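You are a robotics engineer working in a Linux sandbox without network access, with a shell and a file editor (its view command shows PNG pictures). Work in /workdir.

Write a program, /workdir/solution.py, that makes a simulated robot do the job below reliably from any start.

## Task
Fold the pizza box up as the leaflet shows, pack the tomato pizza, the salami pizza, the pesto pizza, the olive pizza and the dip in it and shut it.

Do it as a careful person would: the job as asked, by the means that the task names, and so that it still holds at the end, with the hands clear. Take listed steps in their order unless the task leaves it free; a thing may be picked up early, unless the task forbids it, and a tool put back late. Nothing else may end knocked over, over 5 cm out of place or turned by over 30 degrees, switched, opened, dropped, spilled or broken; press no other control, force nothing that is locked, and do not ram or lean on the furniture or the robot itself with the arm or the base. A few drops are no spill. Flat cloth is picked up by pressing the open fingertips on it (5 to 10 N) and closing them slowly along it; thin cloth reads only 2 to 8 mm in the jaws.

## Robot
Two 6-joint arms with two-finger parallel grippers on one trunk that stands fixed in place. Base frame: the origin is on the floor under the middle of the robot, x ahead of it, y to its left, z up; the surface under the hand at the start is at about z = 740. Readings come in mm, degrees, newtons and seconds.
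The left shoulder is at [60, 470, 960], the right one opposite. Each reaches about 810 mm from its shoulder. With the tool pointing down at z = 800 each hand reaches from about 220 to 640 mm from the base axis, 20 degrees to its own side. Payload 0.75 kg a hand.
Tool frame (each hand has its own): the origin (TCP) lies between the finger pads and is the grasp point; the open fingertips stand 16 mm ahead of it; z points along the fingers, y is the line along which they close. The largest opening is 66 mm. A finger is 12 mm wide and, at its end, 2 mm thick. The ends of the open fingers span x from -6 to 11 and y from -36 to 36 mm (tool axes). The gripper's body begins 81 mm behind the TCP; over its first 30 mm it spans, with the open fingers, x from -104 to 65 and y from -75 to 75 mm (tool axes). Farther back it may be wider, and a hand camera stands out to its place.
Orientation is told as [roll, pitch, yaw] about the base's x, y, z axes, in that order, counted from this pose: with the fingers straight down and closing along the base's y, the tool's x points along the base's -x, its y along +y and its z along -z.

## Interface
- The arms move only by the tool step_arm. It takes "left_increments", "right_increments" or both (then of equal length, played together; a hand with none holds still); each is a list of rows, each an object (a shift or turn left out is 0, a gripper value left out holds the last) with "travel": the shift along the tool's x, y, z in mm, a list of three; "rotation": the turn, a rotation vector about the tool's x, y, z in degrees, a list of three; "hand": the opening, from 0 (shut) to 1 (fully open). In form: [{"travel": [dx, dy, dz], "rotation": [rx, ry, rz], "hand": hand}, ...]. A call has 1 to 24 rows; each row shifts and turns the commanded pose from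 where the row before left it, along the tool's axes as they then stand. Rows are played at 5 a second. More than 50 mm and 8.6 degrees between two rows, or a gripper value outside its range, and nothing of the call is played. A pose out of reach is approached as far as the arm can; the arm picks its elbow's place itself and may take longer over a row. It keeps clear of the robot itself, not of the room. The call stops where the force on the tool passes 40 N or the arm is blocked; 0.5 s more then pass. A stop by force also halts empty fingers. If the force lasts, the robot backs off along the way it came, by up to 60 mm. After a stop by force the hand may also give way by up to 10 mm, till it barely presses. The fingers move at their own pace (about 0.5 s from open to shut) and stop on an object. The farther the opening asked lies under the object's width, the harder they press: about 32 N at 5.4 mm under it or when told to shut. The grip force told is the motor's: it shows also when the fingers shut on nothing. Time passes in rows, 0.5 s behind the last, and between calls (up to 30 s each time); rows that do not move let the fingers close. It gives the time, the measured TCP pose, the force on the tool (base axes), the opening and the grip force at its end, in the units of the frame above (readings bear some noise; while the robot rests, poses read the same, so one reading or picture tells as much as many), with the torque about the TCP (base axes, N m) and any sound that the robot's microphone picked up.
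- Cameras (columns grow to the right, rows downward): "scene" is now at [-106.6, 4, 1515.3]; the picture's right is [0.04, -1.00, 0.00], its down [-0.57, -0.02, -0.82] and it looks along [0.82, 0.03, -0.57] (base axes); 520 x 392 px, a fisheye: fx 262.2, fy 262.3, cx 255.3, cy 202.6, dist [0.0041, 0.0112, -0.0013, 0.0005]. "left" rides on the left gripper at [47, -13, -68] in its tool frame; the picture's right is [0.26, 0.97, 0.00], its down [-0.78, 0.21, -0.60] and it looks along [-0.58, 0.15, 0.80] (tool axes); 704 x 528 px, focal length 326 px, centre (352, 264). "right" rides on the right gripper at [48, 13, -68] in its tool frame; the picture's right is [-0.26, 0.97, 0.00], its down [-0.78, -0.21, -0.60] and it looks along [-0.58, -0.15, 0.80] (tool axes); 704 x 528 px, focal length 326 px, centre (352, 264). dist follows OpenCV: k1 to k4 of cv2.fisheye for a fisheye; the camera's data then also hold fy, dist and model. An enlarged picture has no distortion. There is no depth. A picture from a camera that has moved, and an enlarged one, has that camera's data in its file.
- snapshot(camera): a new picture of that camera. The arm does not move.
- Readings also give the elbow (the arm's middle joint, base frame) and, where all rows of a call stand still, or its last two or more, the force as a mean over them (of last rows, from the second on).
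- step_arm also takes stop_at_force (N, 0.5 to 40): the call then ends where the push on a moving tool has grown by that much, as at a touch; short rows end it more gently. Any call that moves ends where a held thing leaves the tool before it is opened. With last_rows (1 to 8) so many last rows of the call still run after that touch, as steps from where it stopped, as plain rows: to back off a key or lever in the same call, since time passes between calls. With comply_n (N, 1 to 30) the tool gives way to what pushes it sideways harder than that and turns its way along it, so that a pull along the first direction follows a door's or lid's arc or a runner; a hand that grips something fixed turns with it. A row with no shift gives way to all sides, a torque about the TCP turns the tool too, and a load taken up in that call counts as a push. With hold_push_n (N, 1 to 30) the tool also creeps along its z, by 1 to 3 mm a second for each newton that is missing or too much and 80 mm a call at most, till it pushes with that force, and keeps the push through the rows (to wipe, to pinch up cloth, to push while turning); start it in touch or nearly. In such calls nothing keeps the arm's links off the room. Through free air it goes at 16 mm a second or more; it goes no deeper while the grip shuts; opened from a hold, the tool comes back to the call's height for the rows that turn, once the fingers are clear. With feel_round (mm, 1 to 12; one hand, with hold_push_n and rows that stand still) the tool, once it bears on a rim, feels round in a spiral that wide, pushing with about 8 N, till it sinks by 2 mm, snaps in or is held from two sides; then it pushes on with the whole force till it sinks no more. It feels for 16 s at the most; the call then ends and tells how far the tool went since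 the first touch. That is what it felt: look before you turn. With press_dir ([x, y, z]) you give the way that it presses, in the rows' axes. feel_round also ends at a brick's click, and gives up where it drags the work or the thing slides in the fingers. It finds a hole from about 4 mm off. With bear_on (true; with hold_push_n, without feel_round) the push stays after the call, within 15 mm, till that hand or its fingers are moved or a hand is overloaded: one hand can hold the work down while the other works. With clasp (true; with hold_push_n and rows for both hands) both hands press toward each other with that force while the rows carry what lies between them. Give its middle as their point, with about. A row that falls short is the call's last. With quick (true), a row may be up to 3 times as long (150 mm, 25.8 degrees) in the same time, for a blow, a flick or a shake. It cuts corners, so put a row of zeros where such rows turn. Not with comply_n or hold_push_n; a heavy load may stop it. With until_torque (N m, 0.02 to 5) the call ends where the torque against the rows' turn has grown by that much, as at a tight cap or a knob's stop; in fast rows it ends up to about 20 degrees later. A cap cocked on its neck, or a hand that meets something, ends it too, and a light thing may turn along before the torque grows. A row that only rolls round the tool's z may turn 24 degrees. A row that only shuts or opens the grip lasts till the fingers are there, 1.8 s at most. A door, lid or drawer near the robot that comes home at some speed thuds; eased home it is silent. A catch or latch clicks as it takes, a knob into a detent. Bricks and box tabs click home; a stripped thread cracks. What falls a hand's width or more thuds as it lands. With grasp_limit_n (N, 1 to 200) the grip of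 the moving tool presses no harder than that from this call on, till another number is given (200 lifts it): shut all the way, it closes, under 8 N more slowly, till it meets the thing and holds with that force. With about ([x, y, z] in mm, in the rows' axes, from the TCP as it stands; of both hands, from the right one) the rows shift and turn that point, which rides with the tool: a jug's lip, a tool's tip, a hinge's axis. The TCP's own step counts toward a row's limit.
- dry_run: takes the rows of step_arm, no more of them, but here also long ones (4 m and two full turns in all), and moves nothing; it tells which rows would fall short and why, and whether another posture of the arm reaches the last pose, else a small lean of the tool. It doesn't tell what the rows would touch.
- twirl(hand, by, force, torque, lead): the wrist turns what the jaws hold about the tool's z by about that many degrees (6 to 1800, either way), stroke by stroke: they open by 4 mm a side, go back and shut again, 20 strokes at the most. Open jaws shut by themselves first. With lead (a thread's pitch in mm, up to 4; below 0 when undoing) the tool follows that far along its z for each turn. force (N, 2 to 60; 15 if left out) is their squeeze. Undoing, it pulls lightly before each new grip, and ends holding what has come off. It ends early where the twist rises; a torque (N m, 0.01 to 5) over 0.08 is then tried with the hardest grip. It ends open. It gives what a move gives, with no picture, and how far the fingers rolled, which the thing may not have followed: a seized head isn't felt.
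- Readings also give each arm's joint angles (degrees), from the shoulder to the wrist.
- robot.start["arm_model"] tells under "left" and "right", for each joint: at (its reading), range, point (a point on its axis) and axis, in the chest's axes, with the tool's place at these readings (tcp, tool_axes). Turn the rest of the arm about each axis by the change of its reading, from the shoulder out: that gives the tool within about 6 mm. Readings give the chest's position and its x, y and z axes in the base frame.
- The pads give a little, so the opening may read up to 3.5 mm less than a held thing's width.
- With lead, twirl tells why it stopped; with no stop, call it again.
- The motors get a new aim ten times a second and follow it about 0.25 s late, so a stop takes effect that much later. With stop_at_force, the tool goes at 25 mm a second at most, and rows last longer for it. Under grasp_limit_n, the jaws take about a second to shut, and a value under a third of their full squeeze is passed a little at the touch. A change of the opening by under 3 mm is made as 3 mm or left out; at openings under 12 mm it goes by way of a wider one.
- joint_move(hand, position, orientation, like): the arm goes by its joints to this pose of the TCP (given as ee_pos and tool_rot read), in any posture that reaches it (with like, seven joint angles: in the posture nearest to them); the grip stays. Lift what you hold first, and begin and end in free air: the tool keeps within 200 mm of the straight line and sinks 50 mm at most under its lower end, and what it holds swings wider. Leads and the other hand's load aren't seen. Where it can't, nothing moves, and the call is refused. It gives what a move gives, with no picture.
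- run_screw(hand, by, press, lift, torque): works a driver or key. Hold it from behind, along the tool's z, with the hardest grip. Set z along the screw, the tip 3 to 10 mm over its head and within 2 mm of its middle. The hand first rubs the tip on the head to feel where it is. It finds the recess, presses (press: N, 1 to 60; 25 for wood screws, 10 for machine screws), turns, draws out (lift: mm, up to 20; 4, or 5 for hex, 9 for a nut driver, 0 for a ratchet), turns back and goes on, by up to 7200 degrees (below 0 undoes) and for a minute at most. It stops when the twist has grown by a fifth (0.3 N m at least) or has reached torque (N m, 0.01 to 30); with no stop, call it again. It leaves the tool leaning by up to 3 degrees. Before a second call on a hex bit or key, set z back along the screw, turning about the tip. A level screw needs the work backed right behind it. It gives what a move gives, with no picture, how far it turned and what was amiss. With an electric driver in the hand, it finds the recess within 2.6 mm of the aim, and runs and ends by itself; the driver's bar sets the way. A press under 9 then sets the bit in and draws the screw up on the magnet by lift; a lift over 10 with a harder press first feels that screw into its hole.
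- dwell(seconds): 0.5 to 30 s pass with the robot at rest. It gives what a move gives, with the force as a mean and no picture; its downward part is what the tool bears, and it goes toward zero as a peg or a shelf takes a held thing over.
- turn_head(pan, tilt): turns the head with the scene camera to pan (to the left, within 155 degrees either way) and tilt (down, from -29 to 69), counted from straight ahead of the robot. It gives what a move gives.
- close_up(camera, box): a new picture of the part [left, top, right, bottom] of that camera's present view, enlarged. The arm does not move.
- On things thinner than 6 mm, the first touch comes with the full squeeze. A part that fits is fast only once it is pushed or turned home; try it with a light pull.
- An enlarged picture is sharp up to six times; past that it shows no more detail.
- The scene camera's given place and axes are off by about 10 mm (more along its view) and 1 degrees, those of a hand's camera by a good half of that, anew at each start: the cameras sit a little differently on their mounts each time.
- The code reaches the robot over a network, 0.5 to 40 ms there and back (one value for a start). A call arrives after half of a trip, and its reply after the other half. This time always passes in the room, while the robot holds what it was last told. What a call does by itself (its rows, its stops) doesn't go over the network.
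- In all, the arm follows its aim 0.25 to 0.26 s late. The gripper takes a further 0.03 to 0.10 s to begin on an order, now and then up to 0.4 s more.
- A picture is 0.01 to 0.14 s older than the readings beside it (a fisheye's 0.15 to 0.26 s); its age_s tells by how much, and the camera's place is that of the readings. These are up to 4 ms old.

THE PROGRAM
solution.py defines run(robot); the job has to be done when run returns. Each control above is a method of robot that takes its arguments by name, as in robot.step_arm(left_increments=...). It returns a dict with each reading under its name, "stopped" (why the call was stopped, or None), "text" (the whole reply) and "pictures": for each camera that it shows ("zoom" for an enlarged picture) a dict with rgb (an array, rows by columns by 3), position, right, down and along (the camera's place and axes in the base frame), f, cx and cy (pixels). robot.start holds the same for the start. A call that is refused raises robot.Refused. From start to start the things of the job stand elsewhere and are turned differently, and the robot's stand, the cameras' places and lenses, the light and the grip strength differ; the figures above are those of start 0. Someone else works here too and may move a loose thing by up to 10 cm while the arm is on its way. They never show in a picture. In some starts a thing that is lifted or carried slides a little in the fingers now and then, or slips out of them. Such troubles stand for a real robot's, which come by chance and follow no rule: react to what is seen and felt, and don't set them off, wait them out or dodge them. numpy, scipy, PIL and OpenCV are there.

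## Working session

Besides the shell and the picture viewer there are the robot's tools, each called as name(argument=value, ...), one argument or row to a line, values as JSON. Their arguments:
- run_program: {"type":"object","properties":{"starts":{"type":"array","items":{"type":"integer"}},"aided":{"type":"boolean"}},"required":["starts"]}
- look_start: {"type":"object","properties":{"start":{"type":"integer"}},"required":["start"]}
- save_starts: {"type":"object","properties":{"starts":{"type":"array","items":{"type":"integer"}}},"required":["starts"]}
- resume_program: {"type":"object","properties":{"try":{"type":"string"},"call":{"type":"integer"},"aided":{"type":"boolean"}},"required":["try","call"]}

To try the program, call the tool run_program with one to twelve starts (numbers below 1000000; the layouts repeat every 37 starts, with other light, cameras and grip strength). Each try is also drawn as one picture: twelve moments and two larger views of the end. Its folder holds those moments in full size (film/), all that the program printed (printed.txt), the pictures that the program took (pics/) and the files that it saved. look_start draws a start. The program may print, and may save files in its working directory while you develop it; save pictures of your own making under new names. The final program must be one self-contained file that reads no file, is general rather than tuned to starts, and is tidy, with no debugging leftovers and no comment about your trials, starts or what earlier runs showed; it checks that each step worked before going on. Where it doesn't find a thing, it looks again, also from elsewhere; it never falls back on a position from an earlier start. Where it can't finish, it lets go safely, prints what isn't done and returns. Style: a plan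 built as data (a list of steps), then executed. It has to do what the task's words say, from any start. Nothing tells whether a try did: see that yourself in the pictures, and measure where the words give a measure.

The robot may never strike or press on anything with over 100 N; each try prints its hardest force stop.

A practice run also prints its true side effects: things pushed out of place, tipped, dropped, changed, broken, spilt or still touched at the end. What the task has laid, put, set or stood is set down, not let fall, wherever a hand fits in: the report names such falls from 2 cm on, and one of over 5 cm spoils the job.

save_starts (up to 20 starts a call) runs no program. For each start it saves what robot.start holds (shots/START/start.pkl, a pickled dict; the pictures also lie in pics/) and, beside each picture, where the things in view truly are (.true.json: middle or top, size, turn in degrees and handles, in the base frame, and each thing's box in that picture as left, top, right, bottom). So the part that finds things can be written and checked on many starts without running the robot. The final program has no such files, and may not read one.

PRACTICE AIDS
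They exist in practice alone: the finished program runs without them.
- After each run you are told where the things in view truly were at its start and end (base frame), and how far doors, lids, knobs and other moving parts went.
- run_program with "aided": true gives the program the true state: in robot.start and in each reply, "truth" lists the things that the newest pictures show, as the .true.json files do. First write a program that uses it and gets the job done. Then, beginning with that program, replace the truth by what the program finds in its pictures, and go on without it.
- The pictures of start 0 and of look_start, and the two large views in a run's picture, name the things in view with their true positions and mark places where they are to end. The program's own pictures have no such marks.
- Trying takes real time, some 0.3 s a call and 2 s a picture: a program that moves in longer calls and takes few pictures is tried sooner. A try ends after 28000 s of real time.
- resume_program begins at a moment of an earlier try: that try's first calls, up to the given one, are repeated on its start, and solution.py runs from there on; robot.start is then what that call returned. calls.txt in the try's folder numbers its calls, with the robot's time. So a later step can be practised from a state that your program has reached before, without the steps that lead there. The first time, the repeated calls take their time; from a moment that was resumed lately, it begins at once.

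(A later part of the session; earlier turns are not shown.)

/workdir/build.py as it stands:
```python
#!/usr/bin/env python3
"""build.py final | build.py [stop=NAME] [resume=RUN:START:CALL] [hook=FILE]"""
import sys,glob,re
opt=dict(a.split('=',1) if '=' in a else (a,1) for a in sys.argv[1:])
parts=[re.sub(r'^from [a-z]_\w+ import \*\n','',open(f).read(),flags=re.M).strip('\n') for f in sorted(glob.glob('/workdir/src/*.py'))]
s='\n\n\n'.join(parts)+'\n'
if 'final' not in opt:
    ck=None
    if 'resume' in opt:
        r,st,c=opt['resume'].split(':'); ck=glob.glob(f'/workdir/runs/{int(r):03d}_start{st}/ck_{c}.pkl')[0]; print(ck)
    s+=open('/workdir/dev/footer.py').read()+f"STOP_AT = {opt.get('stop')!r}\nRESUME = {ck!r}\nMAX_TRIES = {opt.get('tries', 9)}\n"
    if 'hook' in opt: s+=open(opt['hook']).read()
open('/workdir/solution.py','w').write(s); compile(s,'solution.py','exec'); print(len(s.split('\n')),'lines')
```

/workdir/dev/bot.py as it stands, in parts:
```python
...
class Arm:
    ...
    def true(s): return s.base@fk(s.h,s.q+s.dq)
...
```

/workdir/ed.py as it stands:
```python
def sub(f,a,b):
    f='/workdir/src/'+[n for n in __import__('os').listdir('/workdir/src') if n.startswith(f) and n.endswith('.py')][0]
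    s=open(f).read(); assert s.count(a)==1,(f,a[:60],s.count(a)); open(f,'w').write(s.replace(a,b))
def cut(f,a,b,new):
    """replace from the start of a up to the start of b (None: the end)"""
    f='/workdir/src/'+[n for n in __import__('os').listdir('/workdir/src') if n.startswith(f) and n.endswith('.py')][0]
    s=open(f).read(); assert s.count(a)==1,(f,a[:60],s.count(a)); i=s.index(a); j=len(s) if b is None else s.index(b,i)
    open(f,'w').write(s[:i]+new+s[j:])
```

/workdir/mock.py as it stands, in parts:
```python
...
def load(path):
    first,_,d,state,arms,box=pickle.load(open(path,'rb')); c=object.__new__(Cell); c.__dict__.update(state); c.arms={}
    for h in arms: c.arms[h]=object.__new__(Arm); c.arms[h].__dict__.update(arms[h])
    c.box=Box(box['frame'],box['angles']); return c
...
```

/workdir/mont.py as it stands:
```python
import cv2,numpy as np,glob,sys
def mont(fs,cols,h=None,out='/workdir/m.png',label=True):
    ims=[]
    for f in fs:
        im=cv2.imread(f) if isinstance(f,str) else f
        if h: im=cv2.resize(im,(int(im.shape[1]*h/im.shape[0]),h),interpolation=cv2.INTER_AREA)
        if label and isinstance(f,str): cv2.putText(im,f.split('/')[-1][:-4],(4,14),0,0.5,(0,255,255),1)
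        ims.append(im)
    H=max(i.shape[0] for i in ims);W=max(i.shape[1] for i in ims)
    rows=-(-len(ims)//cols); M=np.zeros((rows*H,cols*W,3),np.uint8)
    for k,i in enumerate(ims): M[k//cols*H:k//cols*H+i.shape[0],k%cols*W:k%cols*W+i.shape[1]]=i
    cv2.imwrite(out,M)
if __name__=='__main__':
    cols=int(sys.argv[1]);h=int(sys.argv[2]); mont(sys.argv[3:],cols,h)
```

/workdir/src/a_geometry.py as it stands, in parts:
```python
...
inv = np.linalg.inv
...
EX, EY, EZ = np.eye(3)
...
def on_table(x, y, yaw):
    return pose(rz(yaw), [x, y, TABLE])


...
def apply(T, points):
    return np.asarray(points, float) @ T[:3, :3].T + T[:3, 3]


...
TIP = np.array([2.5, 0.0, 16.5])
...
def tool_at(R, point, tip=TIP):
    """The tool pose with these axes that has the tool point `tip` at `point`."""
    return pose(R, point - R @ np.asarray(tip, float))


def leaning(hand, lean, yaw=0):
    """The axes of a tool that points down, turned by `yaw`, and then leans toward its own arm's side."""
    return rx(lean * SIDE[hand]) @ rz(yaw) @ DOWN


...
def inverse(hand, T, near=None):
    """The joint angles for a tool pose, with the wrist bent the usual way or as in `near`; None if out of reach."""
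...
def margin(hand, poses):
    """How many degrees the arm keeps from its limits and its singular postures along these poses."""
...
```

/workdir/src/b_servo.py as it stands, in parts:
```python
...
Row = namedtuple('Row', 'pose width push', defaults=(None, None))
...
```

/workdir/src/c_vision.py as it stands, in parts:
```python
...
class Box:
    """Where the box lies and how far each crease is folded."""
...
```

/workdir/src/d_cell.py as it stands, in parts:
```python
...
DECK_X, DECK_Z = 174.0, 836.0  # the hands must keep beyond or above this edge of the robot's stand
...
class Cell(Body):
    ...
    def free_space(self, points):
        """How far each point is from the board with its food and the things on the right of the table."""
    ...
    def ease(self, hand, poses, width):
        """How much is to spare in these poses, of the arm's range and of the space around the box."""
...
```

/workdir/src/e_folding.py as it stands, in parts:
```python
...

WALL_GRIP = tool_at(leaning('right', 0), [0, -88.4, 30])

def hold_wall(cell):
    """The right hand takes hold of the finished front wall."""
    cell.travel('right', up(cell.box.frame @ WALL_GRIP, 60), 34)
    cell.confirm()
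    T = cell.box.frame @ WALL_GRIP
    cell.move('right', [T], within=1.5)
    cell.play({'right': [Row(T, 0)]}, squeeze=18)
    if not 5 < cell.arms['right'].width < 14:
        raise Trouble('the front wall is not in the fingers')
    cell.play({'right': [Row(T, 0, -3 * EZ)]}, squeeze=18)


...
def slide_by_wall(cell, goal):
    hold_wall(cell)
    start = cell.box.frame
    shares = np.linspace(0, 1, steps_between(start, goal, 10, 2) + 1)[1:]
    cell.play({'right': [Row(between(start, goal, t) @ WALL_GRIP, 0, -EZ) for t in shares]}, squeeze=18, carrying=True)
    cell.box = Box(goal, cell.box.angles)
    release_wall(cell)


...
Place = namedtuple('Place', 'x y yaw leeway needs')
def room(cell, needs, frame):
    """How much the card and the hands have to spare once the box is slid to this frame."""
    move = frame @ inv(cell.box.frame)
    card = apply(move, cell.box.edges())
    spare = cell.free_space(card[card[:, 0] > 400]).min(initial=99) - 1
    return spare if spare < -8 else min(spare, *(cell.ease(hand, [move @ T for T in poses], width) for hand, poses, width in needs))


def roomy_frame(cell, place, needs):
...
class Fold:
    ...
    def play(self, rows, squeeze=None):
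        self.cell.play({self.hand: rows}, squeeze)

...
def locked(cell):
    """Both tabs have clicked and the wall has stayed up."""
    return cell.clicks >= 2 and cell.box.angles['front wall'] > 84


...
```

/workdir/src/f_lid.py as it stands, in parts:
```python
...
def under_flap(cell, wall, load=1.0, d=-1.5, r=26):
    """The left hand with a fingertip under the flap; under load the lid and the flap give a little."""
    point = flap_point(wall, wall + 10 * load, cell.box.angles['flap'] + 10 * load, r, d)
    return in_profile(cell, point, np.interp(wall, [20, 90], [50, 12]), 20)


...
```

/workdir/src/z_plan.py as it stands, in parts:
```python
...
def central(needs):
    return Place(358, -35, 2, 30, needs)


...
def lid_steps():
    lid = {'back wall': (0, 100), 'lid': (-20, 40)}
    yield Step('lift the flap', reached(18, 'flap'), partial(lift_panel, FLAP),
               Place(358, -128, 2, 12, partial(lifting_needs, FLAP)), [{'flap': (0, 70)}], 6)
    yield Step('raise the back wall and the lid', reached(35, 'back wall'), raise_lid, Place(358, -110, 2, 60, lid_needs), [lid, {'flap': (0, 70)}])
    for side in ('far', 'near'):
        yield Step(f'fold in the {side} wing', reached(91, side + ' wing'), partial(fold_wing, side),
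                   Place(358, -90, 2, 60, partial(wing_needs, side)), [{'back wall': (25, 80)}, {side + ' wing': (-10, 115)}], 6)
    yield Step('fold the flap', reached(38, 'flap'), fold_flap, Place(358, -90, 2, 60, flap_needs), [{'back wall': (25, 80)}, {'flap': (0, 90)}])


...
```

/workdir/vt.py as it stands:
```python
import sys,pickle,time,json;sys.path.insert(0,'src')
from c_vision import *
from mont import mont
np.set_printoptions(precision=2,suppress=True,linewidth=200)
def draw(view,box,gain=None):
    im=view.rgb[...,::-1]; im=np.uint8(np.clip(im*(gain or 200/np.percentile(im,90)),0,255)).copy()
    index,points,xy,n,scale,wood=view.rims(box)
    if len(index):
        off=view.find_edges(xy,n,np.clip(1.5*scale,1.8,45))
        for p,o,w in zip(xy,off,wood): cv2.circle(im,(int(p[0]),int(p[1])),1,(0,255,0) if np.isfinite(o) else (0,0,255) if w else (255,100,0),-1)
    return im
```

```bash
cd /workdir; cat > t22.py <<'EOF'
from mock import *
c=load('runs/087_start2/ck_562.pkl')
B=c.box.frame
for w,l,d,r in ((0,0,-6,52),(0,0,-6,26),(4,.33,-1.5,26),(8,.67,-1.5,26),(12,1,-1.5,26),(30,1,-1.5,26),(60,1,-1.5,26),(90,1,-1.5,26)):
    T=under_flap(c,w,l,d,r); print(w,apply(inv(B)@T,[TIP+[0,20,0],TIP-[0,20,0]]).ravel(), inverse('left',T), margin('left',[T]))
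print(c.box.angles)
c=load('runs/087_start2/ck_524.pkl')
for w in (0,20,45,70,90):
    T=under_flap(c,w); print(w, inverse('left',T), margin('left',[T]), c.ease('left',[T],40))
EOF
python3 t22.py
```

```text
0 [  0.   364.74  17.19   0.   339.03  47.83] [ 13.18  23.59 152.34 104.86  48.84 -84.86] 25.66242744456096
0 [ -0.   340.99   6.61  -0.   315.28  37.25] [ 19.49  26.82 150.1  112.1   48.78 -86.27] 27.898279372458575
4 [  0.   335.52  40.55   0.   309.81  71.19] [ 20.87  17.24 151.   105.92  45.77 -75.18] 26.996685375859357
8 [ -0.   327.96  69.9   -0.   302.25 100.54] [ 22.72   9.36 150.61  99.62  43.44 -63.84] 27.39238833245156
12 [ -0.   316.86  97.54  -0.   291.15 128.18] [ 25.32   2.85 149.05  93.35  41.47 -52.13] 28.950883200991882
30 [ -0.   276.15 162.48  -0.   247.66 190.55] [ 36.51  -7.42 137.83  65.38  35.3   -9.49] 27.298844629163234
60 [ -0.   170.93 233.24  -0.   135.7  252.19] [ 54.98   4.67 100.95  17.8   50.78  51.58] 42.77968542935803
90 [  0.    44.42 241.9    0.     5.29 250.22] [64.85 42.89 35.8   4.1  90.03 70.29] 10.795594348328947
{'floor': 0.0, 'front wall': np.float64(90.11493661549432), 'wall top': np.float64(87.74704267428932), 'inner wall': np.float64(102.59865782722186), 'back wall': np.float64(1.3485757496382889), 'lid': np.float64(-1.3665839428357325), 'flap': np.float64(24.02529634499141), 'far side': np.float64(88.81829141146532), 'far front ear': np.float64(89.97034393838173), 'far back ear': np.float64(88.19723287466354), 'far wing': 0.0, 'near side': np.float64(88.04220530414203), 'near front ear': np.float64(90.6314772635659), 'near back ear': np.float64(88.73921566312065), 'near wing': 0.0}
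0 [ 23.    22.92 131.08  91.04  43.84 -55.1 ] 35.83611896561526 33.538992354924105
20 [ 28.    10.76 126.66  77.21  42.7  -30.54] 34.69582671588093 32.414174829897824
45 [ 42.65   9.88 102.53  35.74  45.99  24.59] 37.9932885332012 35.84842146554671
70 [54.5  29.87 60.06 12.99 71.1  54.65] 35.060131314502065 33.30048047528892
90 None -99.0 -101.0
```

```bash
cd /workdir; sed -n 184,260p dev/ops.py; for r in 062 064; do echo == $r; tail -22 runs/${r}_start0/printed.txt | cut -c1-220; done; sed -n '/^def run/,$p' runs/064_start0/solution.py
```

```text
def lidpt(beta,gam,s,d=-1.5): return np.array([91.5,1.5])+50*ray(beta)+s*ray(gam)+d*ray(gam+90)
def flappt(beta,gam,th,r,d=-1.5): return lidpt(beta,gam,173.3,0)+r*ray(gam+th)+d*ray(gam+th+90)
def plane(B,p,lam,y=0,z=16.5,u=0):
    """hand leaning lam toward the lid end, the point (2.5,y,z) of the tool at p=(v,z)"""
    return B@at(Rx(-lam)@R0,[u,*p],(2.5,y,z))
def lift_lid(b,B,th,top=62):
    h='left'; T=lambda s,z=0:plane(B,flappt(s,s,th,20,0),90-s-th,0,16.5+z)
    travel(b,h,T(0,45),24); free(b,h,T(0),tol=1.5); b.play({h:[(T(0),0)]},grasp_limit_n=20)
    b.play({h:[(T(s),None) for s in span(0,top,5)[1:]]}); st(b,'lifted',h); wait(b,4)
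    b.play({h:[(T(s),None) for s in span(top,set_of(top),6)[1:]]+[(T(set_of(top)),24)]*3},grasp_limit_n=200)
    free(b,h,T(set_of(top),45)); st(b,'lid',h)
def swing(b,B,s0,keys,w=54):
    h='left'
    def pose(gam,s,lam,d): return plane(B,lidpt(min(gam,90),gam,s,d),lam,-w/2)
    if s0 is not None: travel(b,h,pose(*keys[0])@shift(0,0,-50),w); free(b,h,pose(*keys[0]),tol=1.5)
    for k0,k1 in zip(keys,keys[1:]):
        k0,k1=np.array(k0,float),np.array(k1,float); n=int(max(abs(k1-k0)/[4,8,6,4]))+1
        b.play({h:[(pose(*(k0+(k1-k0)*(i+1)/n)),None,Z) for i in range(n)]}); st(b,f'swing{k1}',h)
def lift_lid(b,B,th,top=90,w=40):
    h='left'
    def T(be,k=1,d=-1.5): return plane(B,flappt(be,be+10*k,th+7*k,24,d),np.interp(be,[0,20,90],[50,50,12]),w/2)
    travel(b,h,T(0,0,-6)@shift(0,0,-45),w); free(b,h,T(0,0,-6),tol=1.5)
    for part in np.array_split(span(0,top,4),3):
        b.play({h:[(T(x,min(x/12,1)),None,Z) for x in part]}); st(b,'lift',h)
    wait(b,4)
    b.play({h:[(T(x,(x-30)/(top-30)),None,Z) for x in span(top,30,5)]}); st(b,'lid',h)
    free(b,h,T(30,0)@shift(0,15,-45)); st(b,'lid',h)

def lid_frame(B,bw,lid): return B@about([0,91.5,1.5],[1,0,0],bw)@about([0,141.5,1.5],[1,0,0],lid)
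def wing_grip(Lf,su,th,f,al=25,r=24,v=284):
    return Lf@about([su*82.1,0,1.5],[0,-su,0],th)@at(frame([-su*sind(al),-cosd(al),0],y=[0,0,f]),[su*(82.1+r),v,1.5])
def wing_pinch(Lf,su,th,f,al=28,rho=29,v=276):
    hf=(180-th)/2; bis=np.array([-su*cosd(hf),0,sind(hf)]); m=np.array([su*sind(hf),0,cosd(hf)])
    R=frame(sind(al)*bis-[0,cosd(al),0],y=f*m)
    return Lf@at(R,[su*82.1,v,1.5]+bis*(rho*cosd(hf)-1.5*sind(hf)),(2.5+5*np.sign(R[:,0]@bis),0,16.5)),2*rho*sind(hf)+3*cosd(hf)
def now(b,k): return b.truth[k]['now']
def lift_lid(b,B,th,top=90,w=40):
    h='left'
    def T(be,k=1,d=-1.5,r=26): return plane(B,flappt(be,be+10*k,th+10*k,r,d),np.interp(be,[0,20,90],[50,50,12]),w/2)
    travel(b,h,up(T(0,0,-6,60),40),w); free(b,h,up(T(0,0,-6,52),-8),tol=1.5); free(b,h,T(0,0,-6),step=8)
    for part in np.array_split(span(0,top,4),3):
        b.play({h:[(T(x,min(x/12,1)),None,Z) for x in part]}); st(b,'lift',h)
    wait(b,4)
    b.play({h:[(T(x,(x-30)/(top-30)),None,Z) for x in span(top,30,5)]}); st(b,'lid',h)
    free(b,h,T(30,0)@shift(0,15,-45)); st(b,'lid',h)
def wing1(b,su,top=118):
    h='left'; Lf=lid_frame(look(b),now(b,'back wall'),now(b,'lid')); T=lambda a:wing_grip(Lf,su,a,-1)
    travel(b,h,T(0)@shift(0,0,-50),24); free(b,h,T(0),tol=1.5); st(b,'at',h)
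    b.play({h:[(T(0),0)]},grasp_limit_n=28); st(b,'grip',h)
    for part in np.array_split(span(0,top,7)[1:],3): b.play({h:[(T(a),None) for a in part]}); st(b,'turn',h)
    wait(b,4)
    b.play({h:[(T(a),None) for a in span(top,set_of(top),7)[1:]]+[(T(set_of(top)),18)]*3},grasp_limit_n=200)
    free(b,h,T(set_of(top))@shift(0,0,-50)); st(b,'wing',h)
def wing2(b,su,top=156):
    h='left'; Lf=lid_frame(look(b),now(b,'back wall'),now(b,'lid')); th=now(b,('right' if su>0 else 'left')+' lid wing'); T=lambda a:wing_pinch(Lf,su,a,-1)
    T0,w0=T(th); travel(b,h,T0@shift(0,0,-50),w0+12); free(b,h,T0,tol=1.5); st(b,'at',h)
    b.play({h:[(T0,w0+5),(T0,w0)]})
    for part in np.array_split(span(th,top,6)[1:],4): b.play({h:[T(a) for a in part]}); st(b,'pinch',h)
    wait(b,6)
    b.play({h:[T(a) for a in span(top,set_of(top),7)[1:]]+[(T(set_of(top))[0],T(set_of(top))[1]+12)]*2})
    free(b,h,T(set_of(top))[0]@shift(0,0,-50)); st(b,'wing',h)
== 062
664 lift l:e[ 0.   3.5 -0. ] F[-0.6  0.7 -2.5] w40.0 g0.5 lid=14 bw=23 flap=48 rlw=97 box[341.0, -24.0, 741.0]0 t0
665 lift l:e[2.9 3.4 1.1] F[-1.9  3.6 -0.2] w40.0 g0.4 lid=14 bw=54 flap=53 rlw=97 box[341.0, -24.0, 741.0]0 t0
666 lift l:e[4.5 3.8 2.7] F[-1.6  5.  -0.6] w40.0 g0.1 lid=13 bw=86 flap=54 rlw=97 box[341.0, -24.0, 741.0]0 t0
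668 lid l:e[-0.6  1.4  0.4] F[0.5 0.3 0.8] w40.0 g0.0 bw=36 flap=45 rlw=97 box[341.0, -24.0, 741.0]0 t0
669 lid l:e[-0.4  1.9  0.3] F[-1.  -0.4 -2.7] w40.0 g0.0 bw=35 flap=43 rlw=97 box[341.0, -24.0, 741.0]0 t0
llw=94 flap=43 rlw=97 box[340.0, -25.0, 741.0]0 t0
679 pin r:e[-0.2 -0.6  0.7] F[ 2.9  0.5 16.4] w0.0 g24.1 llw=94 flap=43 rlw=97 box[340.0, -25.0, 742.0]0 t0
682 swing[ 40.  160.   75.   -1.5] l:e[-0.1 -0.9  0.1] F[ 1.5  0.8 -3. ] w54.0 g0.0 llw=94 flap=43 rlw=97 box[340.0, -25.0, 742.0]0 t0
683 swing[ 60.  130.   68.   -1.5] l:e[ 0.7 -0.5  1. ] F[-0.6 -0.2 -1.8] w54.0 g0.0 lid=2 llw=94 flap=43 rlw=97 box[340.0, -25.0, 742.0]0 t0
684 swing[ 88.  100.   58.   -1.5] l:e[1.  0.1 0.2] F[-2.   2.7  0.6] w54.0 g0.0 lid=5 llw=94 bw=85 flap=43 rlw=97 box[340.0, -25.0, 742.0]0 t0
685 swing[112.   45.   51.   -1.5] l:e[4.3 0.1 0.7] F[-1.6  5.3  3.9] w54.0 g0.1 lid=22 llw=94 bw=90 rlw=97 box[340.0, -25.0, 742.0]0 t0
686 swing[128.  45.  51.  -1.] l:e[4.  0.3 0.6] F[-3.1  5.   1.9] w54.0 g0.0 lid=38 llw=94 bw=90 rlw=97 box[340.0, -25.0, 742.0]0 t0
687 swing[140.  45.  51.  -1.] l:e[4.5 0.8 0.7] F[-4.2  8.5  4.3] w54.5 g1.6 lid=49 llw=94 bw=90 flap=43 rlw=97 box[340.0, -25.0, 741.0]0 t0
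688 swing[155.  45.  38.  -1.] l:e[ 5.  -0.2  1.9] F[-0.2  3.1 -1. ] w53.8 g0.1 lid=64 llw=94 bw=90 flap=43 rlw=97 box[340.0, -25.0, 742.0]0 t0
693 flap r:e[0.1 2.9 3.3] F[-2.4 -4.8  2.6] w0.0 g24.5 lid=63 llw=94 flap=87 rlw=97 box[341.0, -28.0, 741.0]0 t0
694 flap r:e[0.3 3.2 2.7] F[-2.4 -5.3  1.3] w0.0 g24.5 lid=63 llw=94 flap=112 rlw=97 box[341.0, -28.0, 741.0]0 t0
695 flap r:e[-0.5  5.6  4.4] F[ 1.  -0.5  1.7] w0.0 g24.0 lid=60 llw=94 flap=77 rlw=97 box[341.0, -29.0, 741.0]0 t0
697 off r:e[ 1.8 -4.6 -1.6] F[-3.3 -4.4  0.2] w0.0 g24.4 lid=52 llw=94 flap=115 rlw=97 box[343.0, -32.0, 741.0]0 t0
698 press r:e[ -5.2 -12.5 -20.6] F[ 3.2 -2.5  7.4] w0.0 g24.4 lid=70 llw=94 flap=118 rlw=97 box[341.0, -33.0, 741.0]-1 t0
700 leftoff r:e[ -5.7 -12.2 -20.9] F[ 4.8 -1.2  8.8] w0.0 g24.3 lid=70 llw=94 flap=118 rlw=97 box[341.0, -33.0, 741.0]-1 t0
701 free r:e[1.7 0.8 0.3] F[ 0.1 -0.3 -1.3] w0.0 g24.1 lid=44 llw=94 flap=68 rlw=97 box[340.0, -27.0, 741.0]-1 t0
lid=44 llw=94 bw=57 flap=68 rlw=97 box[340.0, -27.0, 741.0]-1 t0
== 064
690 start r:e[-0.8 -0.2  0.1] F[-0.9 -0.4 -2.5] w0.0 g24.1 lid=61 bw=90 flap=43 rlw=97 box[340.0, -28.0, 741.0]0 t0
691 flap r:e[1.2 1.9 1.5] F[-2.7 -3.9  2.2] w0.0 g24.8 lid=57 bw=90 flap=71 rlw=97 box[340.0, -32.0, 741.0]0 t0
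[-89.5  81.4] [88.1 44.7]
692 flap r:e[1.4 1.4 0.9] F[-2.9 -4.9  1.6] w0.0 g24.6 lid=56 bw=90 flap=98 rlw=97 box[340.0, -32.0, 741.0]0 t0
[-74.4  71.9] [87.9 45.8]
693 down r:e[1.2 1.6 1.1] F[ 1.3 -0.6  1.6] w0.0 g24.4 l:e[ 5.3 -5.5  8.1] F[-1.3  4.4  4. ] w54.1 g0.3 lid=61 bw=90 flap=101 rlw=97 box[340.0, -32.0, 741.0]0 t0
[-75.4  58.1] [88.5 45.2]
694 down r:e[ 0.6  0.  -1.7] F[ 0.5 -3.5 -1.5] w0.0 g24.1 l:e[ 4.6 -3.4  5.7] F[-1.9  3.9 15.9] w54.9 g2.8 lid=71 bw=87 flap=104 rlw=97 box[340.0, -32.0, 741.0]0 t0
695 down r:e[ 0.6 -0.2 -2.1] F[ 0.4 -1.7 -1.1] w0.0 g24.2 l:e[ 4.4 -3.   5.9] F[ 1.9  3.5 13.5] w54.9 g2.1 lid=76 bw=86 flap=107 rlw=97 box[340.0, -32.0, 741.0]0 t0
696 down r:e[ 0.4 -0.4 -2.6] F[-0.2 -3.5 -2.6] w0.0 g24.4 l:e[ 3.2 -2.6  1.8] F[-1.   5.5 13.9] w54.6 g2.4 lid=83 bw=87 flap=110 rlw=97 box[339.0, -29.0, 741.0]0 t0
698 off r:e[ 1.2 -2.1 -0.4] F[-3.5 -3.4 -0.2] w0.0 g24.6 lid=94 bw=88 flap=85 rlw=96 box[336.0, -29.0, 741.0]0 t0
699 press r:e[-1.4 -2.9 -5.7] F[ 4.3  4.8 18.5] w0.0 g24.6 lid=94 bw=88 flap=85 rlw=96 box[336.0, -29.0, 741.0]0 t0
701 leftoff r:e[-1.4 -3.5 -5.8] F[ 3.9  1.9 21.9] w0.0 g24.0 lid=94 llw=94 bw=88 flap=86 rlw=96 box[336.0, -29.0, 741.0]1 t0
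702 free r:e[ 0.8 -0.3 -1. ] F[-0.3 -1.  -2.1] w0.0 g24.3 lid=94 bw=88 flap=85 rlw=96 box[335.0, -30.0, 742.0]0 t0
lid=94 bw=88 flap=85 rlw=96 box[335.0, -30.0, 742.0]0 t0
def run(robot):
    try: go(robot)
    except Stop: pass
```

```bash
cd /workdir; sed -n '/^def go/,/^def run/p' runs/064_start0/solution.py; sed -n '/^def go/,/^def run/p' runs/062_start0/solution.py; ls runs/064_start0 runs/064_start0/film | head -40; cat runs/064_start0/calls.txt | head -5; python3 - <<'EOF'
import json
for t in json.load(open('/workdir/shots/0/pics/000_scene.true.json'))['things']:
    if 'pizza' in t['name'] or 'dip' in t['name']: print(t)
EOF
```

```text
def go(robot):
    b=Bot.load(robot,(62,689)); h='right'; B=boxT(b); R=B[:3,:3]
    T=lambda z:plane(B,(-89,53+z),-45)
    L=lambda gam,d=-1:plane(B,lidpt(90,gam,45,d),np.interp(gam,[155,180],[38,19]),-27)
    S=lambda p:plane(B,p,-32,1.5)
    F=lambda gam,th,dv=0:S(flappt(90,gam,th,41.5)+[2+dv,-14])
    tip=lambda h,y:P3(inv(B)@b.arm[h].true(),[2.5,y,16.5])[1:]
    free(b,h,[T(6),plane(B,(-125,65),-40),F(155,45,-12)],tol=1.5); st(b,'start',h)
    for t0,t1 in ((45,75),(75,100)):
        ths=span(t0,t1,5); f=lambda th:min((th-45)/10,3)
        b.play({h:[(F(155,th),None,R@[0,f(th),0]) for th in ths],'left':[(L(155),None,R@[0,-f(th),0]) for th in ths]}); st(b,'flap',h); print(tip(h,1.5),tip('left',27))
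    p0=flappt(90,155,100,41.5)+[2,-14]
    b.play({h:[(S(p0+(np.array([-77,57])-p0)*t),None) for t in (.33,.66,1)],'left':[(L(155+5*t),None) for t in (.33,.66,1)]}); st(b,'down',h,'left'); print(tip(h,1.5),tip('left',27))
    for g in (164,168,171):
        b.play({'left':[(L(g-2),None,R@[0,-3,-5]),(L(g),None,R@[0,-3,-10])]}); st(b,'down',h,'left')
    look(b)
    P=lambda z:plane(B,(-62,53+z),-20)
    free(b,h,[S((-95,60)),plane(B,(-100,110),-30),P(45)]); st(b,'off',h)
    b.play({h:[(P(z),None,[0,0,-3]) for z in span(45,0,5)]+[(P(0),None,[0,0,-15])]}); st(b,'press',h); wait(b,5)
    free(b,'left',b.arm['left'].goal@shift(0,0,-80)); st(b,'leftoff',h)
    unpin(b,h); st(b,'free',h); wait(b,20); look(b); print(b.angles())
def run(robot):
def go(robot):
    b=Bot.load(robot,(59,611)); h='right'; B=boxT(b); ready(b,'left',B)
    for where,ys,key,top in (((180,-82.1,235),-1,'left lid wing',162),((0,82.1,235),1,'right lid wing',158)):
        f=Fold(b,'left',crease(look(b),*where),41.7,ys,key=key); f.stroke(25,pressing(25,41.7,86,top),6); ready(b,'left',B)
    B=look(b); print(b.angles())
    drag(b,B,T_of(Rz(0),[335,-20,740]),{'right':(0,-30),'left':(0,220)}); ready(b,'left',B); ready(b,h,B); B=look(b)
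    pin(b,h,B,(0,-10),lean(h,22))
    lift_lid(b,B,45); unpin(b,h); ready(b,h,B); B=look(b); print(b.angles()); s0=35
    T=lambda z:plane(B,(-89,53+z),-45)
    travel(b,h,T(50),0); free(b,h,T(5),tol=1); b.play({h:[(T(1),None,Z),(T(0),None,[0,0,-12])]}); st(b,'pin',h)
    swing(b,B,s0,[(s0,160,75,-12),(s0+5,160,75,-1.5),(60,130,68,-1.5),(88,100,58,-1.5),(112,45,51,-1.5),(128,45,51,-1),(140,45,51,-1),(155,45,38,-1)])
    look(b)
    F=lambda gam,th,r,d=-1.5:plane(B,flappt(90,gam,th,r,d),-45)
    free(b,h,[T(6),plane(B,(-125,75),-45),plane(B,(-125,140),-45),F(155,45,22,-8)],tol=1.5)
    for k in ([(155,th,22) for th in span(45,75,6)],[(155,th,22) for th in span(81,104,6)],[(g,104,22) for g in span(155,170,3)[1:]]):
        b.play({h:[(F(*x),None,B[:3,:3]@[0,4,0]) for x in k]}); st(b,'flap',h)
    look(b)
    P=lambda z:plane(B,(-62,53+z),-20)
    free(b,h,[F(170,104,22,-15),plane(B,(-100,110),-35),P(45)]); st(b,'off',h)
    b.play({h:[(P(z),None,[0,0,-3]) for z in span(45,0,5)]+[(P(0),None,[0,0,-15])]}); st(b,'press',h); wait(b,5)
    free(b,'left',b.arm['left'].goal@shift(0,0,-80)); st(b,'leftoff',h)
    unpin(b,h); st(b,'free',h); wait(b,20); ready(b,h,B); look(b); print(b.angles())
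def run(robot):
runs/064_start0:
calls.txt
ck_697.pkl
ck_704.pkl
film
film.png
pics
printed.txt
solution.py

runs/064_start0/film:
00_1070s.png
01_1070s.png
02_1070s.png
03_1070s.png
04_1070s.png
05_1079s.png
06_1079s.png
07_1113s.png
08_1113s.png
09_1113s.png
10_1113s.png
11_1113s.png
1 1.3 s turn_head
2 1.3 s snapshot
3 1.3 s snapshot
4 4.5 s step_arm
5 5.4 s step_arm
{'name': 'pizza box', 'centre': [361.0, -110.0, 741.0], 'size': [173.0, 183.0, 3.0], 'yaw': -4.0, 'tilt': 0, 'foot_top_z': [740.0, 743.0], 'box': [268, 289, 331, 342]}
{'name': 'tomato pizza', 'centre': [613.0, 162.0, 759.0], 'size': [64.0, 52.0, 19.0], 'yaw': -91.0, 'tilt': 0, 'foot_top_z': [750.0, 769.0], 'box': [218, 249, 235, 262]}
{'name': 'pizza box inside', 'top': [361.0, -108.0, 743.0], 'size': [146.0, 146.0], 'yaw': -4.0}
{'name': 'salami pizza', 'centre': [606.0, 64.0, 759.0], 'size': [64.0, 52.0, 19.0], 'yaw': -96.0, 'tilt': 0, 'foot_top_z': [750.0, 769.0], 'box': [241, 251, 259, 264]}
{'name': 'pesto pizza', 'centre': [599.0, -34.0, 759.0], 'size': [64.0, 52.0, 19.0], 'yaw': -92.0, 'tilt': 0, 'foot_top_z': [750.0, 769.0], 'box': [267, 253, 284, 265]}
{'name': 'olive pizza', 'centre': [592.0, -131.0, 759.0], 'size': [64.0, 52.0, 19.0], 'yaw': -97.0, 'tilt': 0, 'foot_top_z': [750.0, 769.0], 'box': [293, 254, 309, 267]}
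{'name': 'dip', 'centre': [586.0, -222.0, 763.0], 'size': [46.0, 46.0, 27.0], 'yaw': -94.0, 'tilt': 0, 'foot_top_z': [750.0, 777.0], 'box': [321, 254, 330, 266]}
{'name': 'pizza box lid', 'centre': [378.0, 118.0, 741.0], 'moves': 'turns', 'axis': [1.0, -0.08, 0.0], 'pivot': [372.0, 31.0, 741.0], 'now': 0.0, 'shut_open': [90.0, 0.0], 'box': [197, 285, 259, 332]}
{'name': 'pizza box left lid wing', 'centre': [277.0, 129.0, 741.0], 'handles': [[264.0, 141.0, 741.0]], 'moves': 'turns', 'axis': [0.08, 1.0, 0.0], 'pivot': [297.0, 124.0, 741.0], 'now': 0.0, 'shut_open': [90.0, 0.0], 'box': [202, 325, 251, 342]}
{'name': 'pizza box front wall', 'centre': [352.0, -226.0, 741.0], 'moves': 'turns', 'axis': [-1.0, 0.08, 0.0], 'pivot': [354.0, -201.0, 741.0], 'now': -0.0, 'shut_open': [90.0, 0.0], 'box': [321, 293, 346, 341]}
{'name': 'pizza box left side', 'centre': [250.0, -101.0, 741.0], 'moves': 'turns', 'axis': [0.08, 1.0, 0.0], 'pivot': [275.0, -103.0, 741.0], 'now': 0.0, 'shut_open': [90.0, 0.0], 'box': [268, 332, 328, 356]}
{'name': 'pizza box back wall', 'centre': [370.0, 7.0, 741.0], 'moves': 'turns', 'axis': [1.0, -0.08, 0.0], 'pivot': [368.0, -18.0, 741.0], 'now': -0.0, 'shut_open': [90.0, 0.0], 'box': [252, 290, 273, 335]}
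{'name': 'pizza box left front ear', 'centre': [241.0, -218.0, 741.0], 'handles': [[249.0, -242.0, 741.0]], 'moves': 'turns', 'axis': [-1.0, 0.08, 0.0], 'pivot': [243.0, -189.0, 741.0], 'now': -0.0, 'shut_open': [90.0, 0.0], 'box': [324, 337, 346, 353]}
{'name': 'pizza box wall top', 'centre': [350.0, -254.0, 741.0], 'moves': 'turns', 'axis': [-1.0, 0.08, 0.0], 'pivot': [350.0, -251.0, 741.0], 'now': -0.0, 'shut_open': [90.0, 0.0], 'box': [334, 295, 348, 339]}
{'name': 'pizza box left back ear', 'centre': [259.0, 15.0, 741.0], 'handles': [[270.0, 35.0, 741.0]], 'moves': 'turns', 'axis': [1.0, -0.08, 0.0], 'pivot': [256.0, -13.0, 741.0], 'now': 0.0, 'shut_open': [90.0, 0.0], 'box': [249, 334, 269, 348]}
{'name': 'pizza box lid flap', 'centre': [387.0, 225.0, 741.0], 'handles': [[388.0, 238.0, 741.0]], 'moves': 'turns', 'axis': [1.0, -0.08, 0.0], 'pivot': [385.0, 204.0, 741.0], 'now': 0.0, 'shut_open': [90.0, 0.0], 'box': [187, 286, 213, 324]}
```

```bash
cd /workdir; cat > t22.py <<'EOF'
from mock import *
c=load('runs/087_start2/ck_524.pkl')
def tab(name,needs,ang):
    print(name)
    for x in (330,358):
        row=[]
        for y in range(-140,41,20):
            c.box=Box(on_table(x,y,2),{**A,**ang}); row.append(room(c,needs(c),c.box.frame))
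        print(x,np.array(row))
A=dict(c.box.angles); print(c.board, list(range(-140,41,20)))
tab('lid',lid_needs,{})
for s in ('far','near'):
    tab(s+' wing flat',partial(wing_needs,s),{'back wall':45})
    tab(s+' wing pinch',partial(wing_needs,s),{'back wall':45,s+' wing':68})
tab('flap',flap_needs,{'back wall':45,'far wing':94,'near wing':94})
EOF
python3 t22.py
```

```text
(np.float64(496.5945175488145), np.float64(0.0036189853377998227), np.float64(-233.665), np.float64(228.66500000000002)) [-140, -120, -100, -80, -60, -40, -20, 0, 20, 40]
lid
330 [-101.   -101.   -101.      0.11   15.23   24.96   32.69   34.33   34.73   35.44]
358 [-101.   -101.   -101.   -101.      3.23   16.5    21.42   21.5    21.57   23.94]
far wing flat
330 [26.58 28.21 27.3  26.6  26.11 25.84 25.79 25.96 26.36 26.97]
358 [21.48 23.31 24.92 26.34 27.58 28.03 27.94 28.05 28.37 28.75]
far wing pinch
330 [30.33 31.8  33.1  34.19 35.08 35.84 36.48 36.93 37.21 37.36]
358 [26.11 27.78 29.18 30.36 31.4  32.19 32.83 33.34 33.73 33.98]
near wing flat
330 [  9.93 -52.   -52.     9.39  11.35  13.66  16.36  18.27  16.69  15.16]
358 [ 7.41  9.04 10.85 12.86 14.86 17.11 19.66 22.51 21.24 13.4 ]
near wing pinch
330 [ 0.38  2.02  3.67  5.37  7.17  9.14 11.36 13.78 13.11 12.96]
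358 [ 1.24  3.12  5.03  7.    9.07 11.28 13.69 13.53 14.08 14.14]
flap
330 [ 1.81  7.02 11.07 14.23 17.27 20.01 22.51 24.83 27.   29.04]
358 [-3.07  4.17  8.93 12.41 15.74 18.69 21.36 23.83 26.13 28.29]
```

```bash
cd /workdir; cat > /tmp/e.py <<'EOF'
import sys; sys.path.insert(0,'/workdir')
from ed import *
sub('e',"WALL_GRIP = tool_at(leaning('right', 0), [0, -88.4, 30])","WALL_GRIP = tool_at(leaning('right', 0), [0, -88.4, 40])")
sub('e','''    """The right hand takes hold of the finished front wall."""''','''    """The right hand takes hold of the finished front wall, lightly and high up, so as not to work its tabs loose."""''')
sub('e',"    cell.play({'right': [Row(T, 0)]}, squeeze=18)","    cell.play({'right': [Row(T, 0)]}, squeeze=11)")
sub('e',"    cell.play({'right': [Row(T, 0, -3 * EZ)]}, squeeze=18)","    cell.play({'right': [Row(T, 0, -3 * EZ)]}, squeeze=11)")
sub('e',"for t in shares]}, squeeze=18, carrying=True)","for t in shares]}, squeeze=11, carrying=True)")
sub('e',"""    spare = cell.free_space(card[card[:, 0] > 400]).min(initial=99) - 1
""","""    spare = cell.free_space(card[card[:, 0] > 400]).min(initial=99) - 1
    if locked(cell):
        spare = min(spare, card[:, 0].min() - DECK_X - 10)
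""")
sub('z',"Place(358, -110, 2, 60, lid_needs)","central(lid_needs)")
sub('z',"Place(358, -90, 2, 60, partial(wing_needs, side))","central(partial(wing_needs, side))")
sub('z',"Place(358, -90, 2, 60, flap_needs)","central(flap_needs)")
sub('z',"Place(358, -35, 2, 30, needs)","Place(358, -32, 2, 30, needs)")
EOF
python3 /tmp/e.py; ./build.py resume=87:2:488 tries=2
```

```text
/workdir/runs/087_start2/ck_488.pkl
1800 lines
```

resume_program(
  try="087_start2",
  call=488,
  aided=true,
)

```text
start 2: the program ran to its end; ended at 1145 s after 200 calls; force stops 0; side effects: none; picture: runs/088_start2/film.png
truly, at the start (base frame, mm): pizza box middle [271.0, 4.0, 741.0], turned 1.0 degrees; tomato pizza middle [528.0, 186.0, 759.0], turned -87.0 degrees; pizza box inside top [271.0, 5.0, 743.0], turned 1.0 degrees; salami pizza middle [528.0, 88.0, 759.0], turned -92.0 degrees; pesto pizza middle [527.0, -10.0, 759.0], turned -88.0 degrees; olive pizza middle [527.0, -108.0, 759.0], turned -93.0 degrees; dip middle [527.0, -199.0, 763.0], turned -90.0 degrees; pizza box wall top middle [273.0, -141.0, 741.0], turned to -0.0 degrees (shut 90.0, open 0.0); pizza box front wall middle [273.0, -113.0, 741.0], turned to -0.0 degrees (shut 90.0, open 0.0); pizza box right front ear middle [384.0, -112.0, 741.0], turned to -0.0 degrees (shut 90.0, open 0.0); pizza box inner wall middle [274.0, -169.0, 741.0], turned to 0.0 degrees (shut 90.0, open 0.0); pizza box right side middle [382.0, 6.0, 741.0], turned to 0.0 degrees (shut 90.0, open 0.0); pizza box back wall middle [268.0, 120.0, 741.0], turned to -0.0 degrees (shut 90.0, open 0.0); pizza box right back ear middle [380.0, 122.0, 741.0], turned to 0.0 degrees (shut 90.0, open 0.0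); pizza box right lid wing middle [368.0, 237.0, 741.0], turned to 0.0 degrees (shut 90.0, open 0.0); pizza box lid middle [266.0, 232.0, 741.0], turned to 0.0 degrees (shut 90.0, open 0.0)
truly, at the end (base frame, mm): pizza box middle [359.0, -32.0, 741.0], turned 3.0 degrees; tomato pizza middle [529.0, 186.0, 759.0], turned -87.0 degrees; pizza box inside top [359.0, -30.0, 743.0], turned 3.0 degrees; salami pizza middle [528.0, 88.0, 759.0], turned -92.0 degrees; pesto pizza middle [528.0, -10.0, 759.0], turned -88.0 degrees; olive pizza middle [527.0, -108.0, 759.0], turned -93.0 degrees; dip middle [527.0, -199.0, 763.0], turned -90.0 degrees; pizza box lid flap middle [342.0, 259.0, 880.0], turned to 20.5 degrees (shut 90.0, open 0.0); battery barrel middle [298.0, -397.0, 783.0], turned -90.0 degrees; microphone handle middle [418.0, -407.0, 792.0], turned -90.0 degrees; pizza box wall top middle [366.0, -161.0, 778.0], turned to 48.0 degrees (shut 90.0, open 0.0); cell holder middle [298.0, -437.0, 753.0], turned -90.0 degrees; pizza box inner wall middle [365.0, -138.0, 791.0], turned to 68.5 degrees (shut 90.0, open 0.0); pizza box front wall middle [365.0, -142.0, 758.0], turned to 41.2 degrees (shut 90.0, open 0.0); pizza box left front ear middle [305.0, -125.0, 768.0], turned to 86.0 degrees (shut 90.0, open 0.0); pizza box lid middle [347.0, 174.0, 816.0], turned to -1.1 degrees (shut 90.0, open 0.0)
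truly, parts that move: pizza box wall top turns from 90 (shut) to 0 (open) degrees: -0 at the start, -0 to 83.3 on the way, 48 at the end; pizza box front wall turns from 90 (shut) to 0 (open) degrees: -0 at the start, -0 to 90.5 on the way, 41.2 at the end; pizza box right front ear turns from 90 (shut) to 0 (open) degrees: -0 at the start, -0 to 90.1 on the way, 87.4 at the end; pizza box inner wall turns from 90 (shut) to 0 (open) degrees: 0 at the start, 0 to 130 on the way, 68.5 at the end; pizza box right side turns from 90 (shut) to 0 (open) degrees: 0 at the start, 0 to 90.5 on the way, 89.6 at the end; pizza box back wall turns from 90 (shut) to 0 (open) degrees: -0 at the start, -0 to -0 on the way, 0 at the end; pizza box right back ear turns from 90 (shut) to 0 (open) degrees: 0 at the start, 0 to 88.5 on the way, 88.1 at the end; pizza box right lid wing turns from 90 (shut) to 0 (open) degrees: 0 at the start, -0.8 to 115.6 on the way, 66.9 at the end
fold in the far wing: the front wall is not in the fingers
calls 688 first not done: fold in the far wing
```

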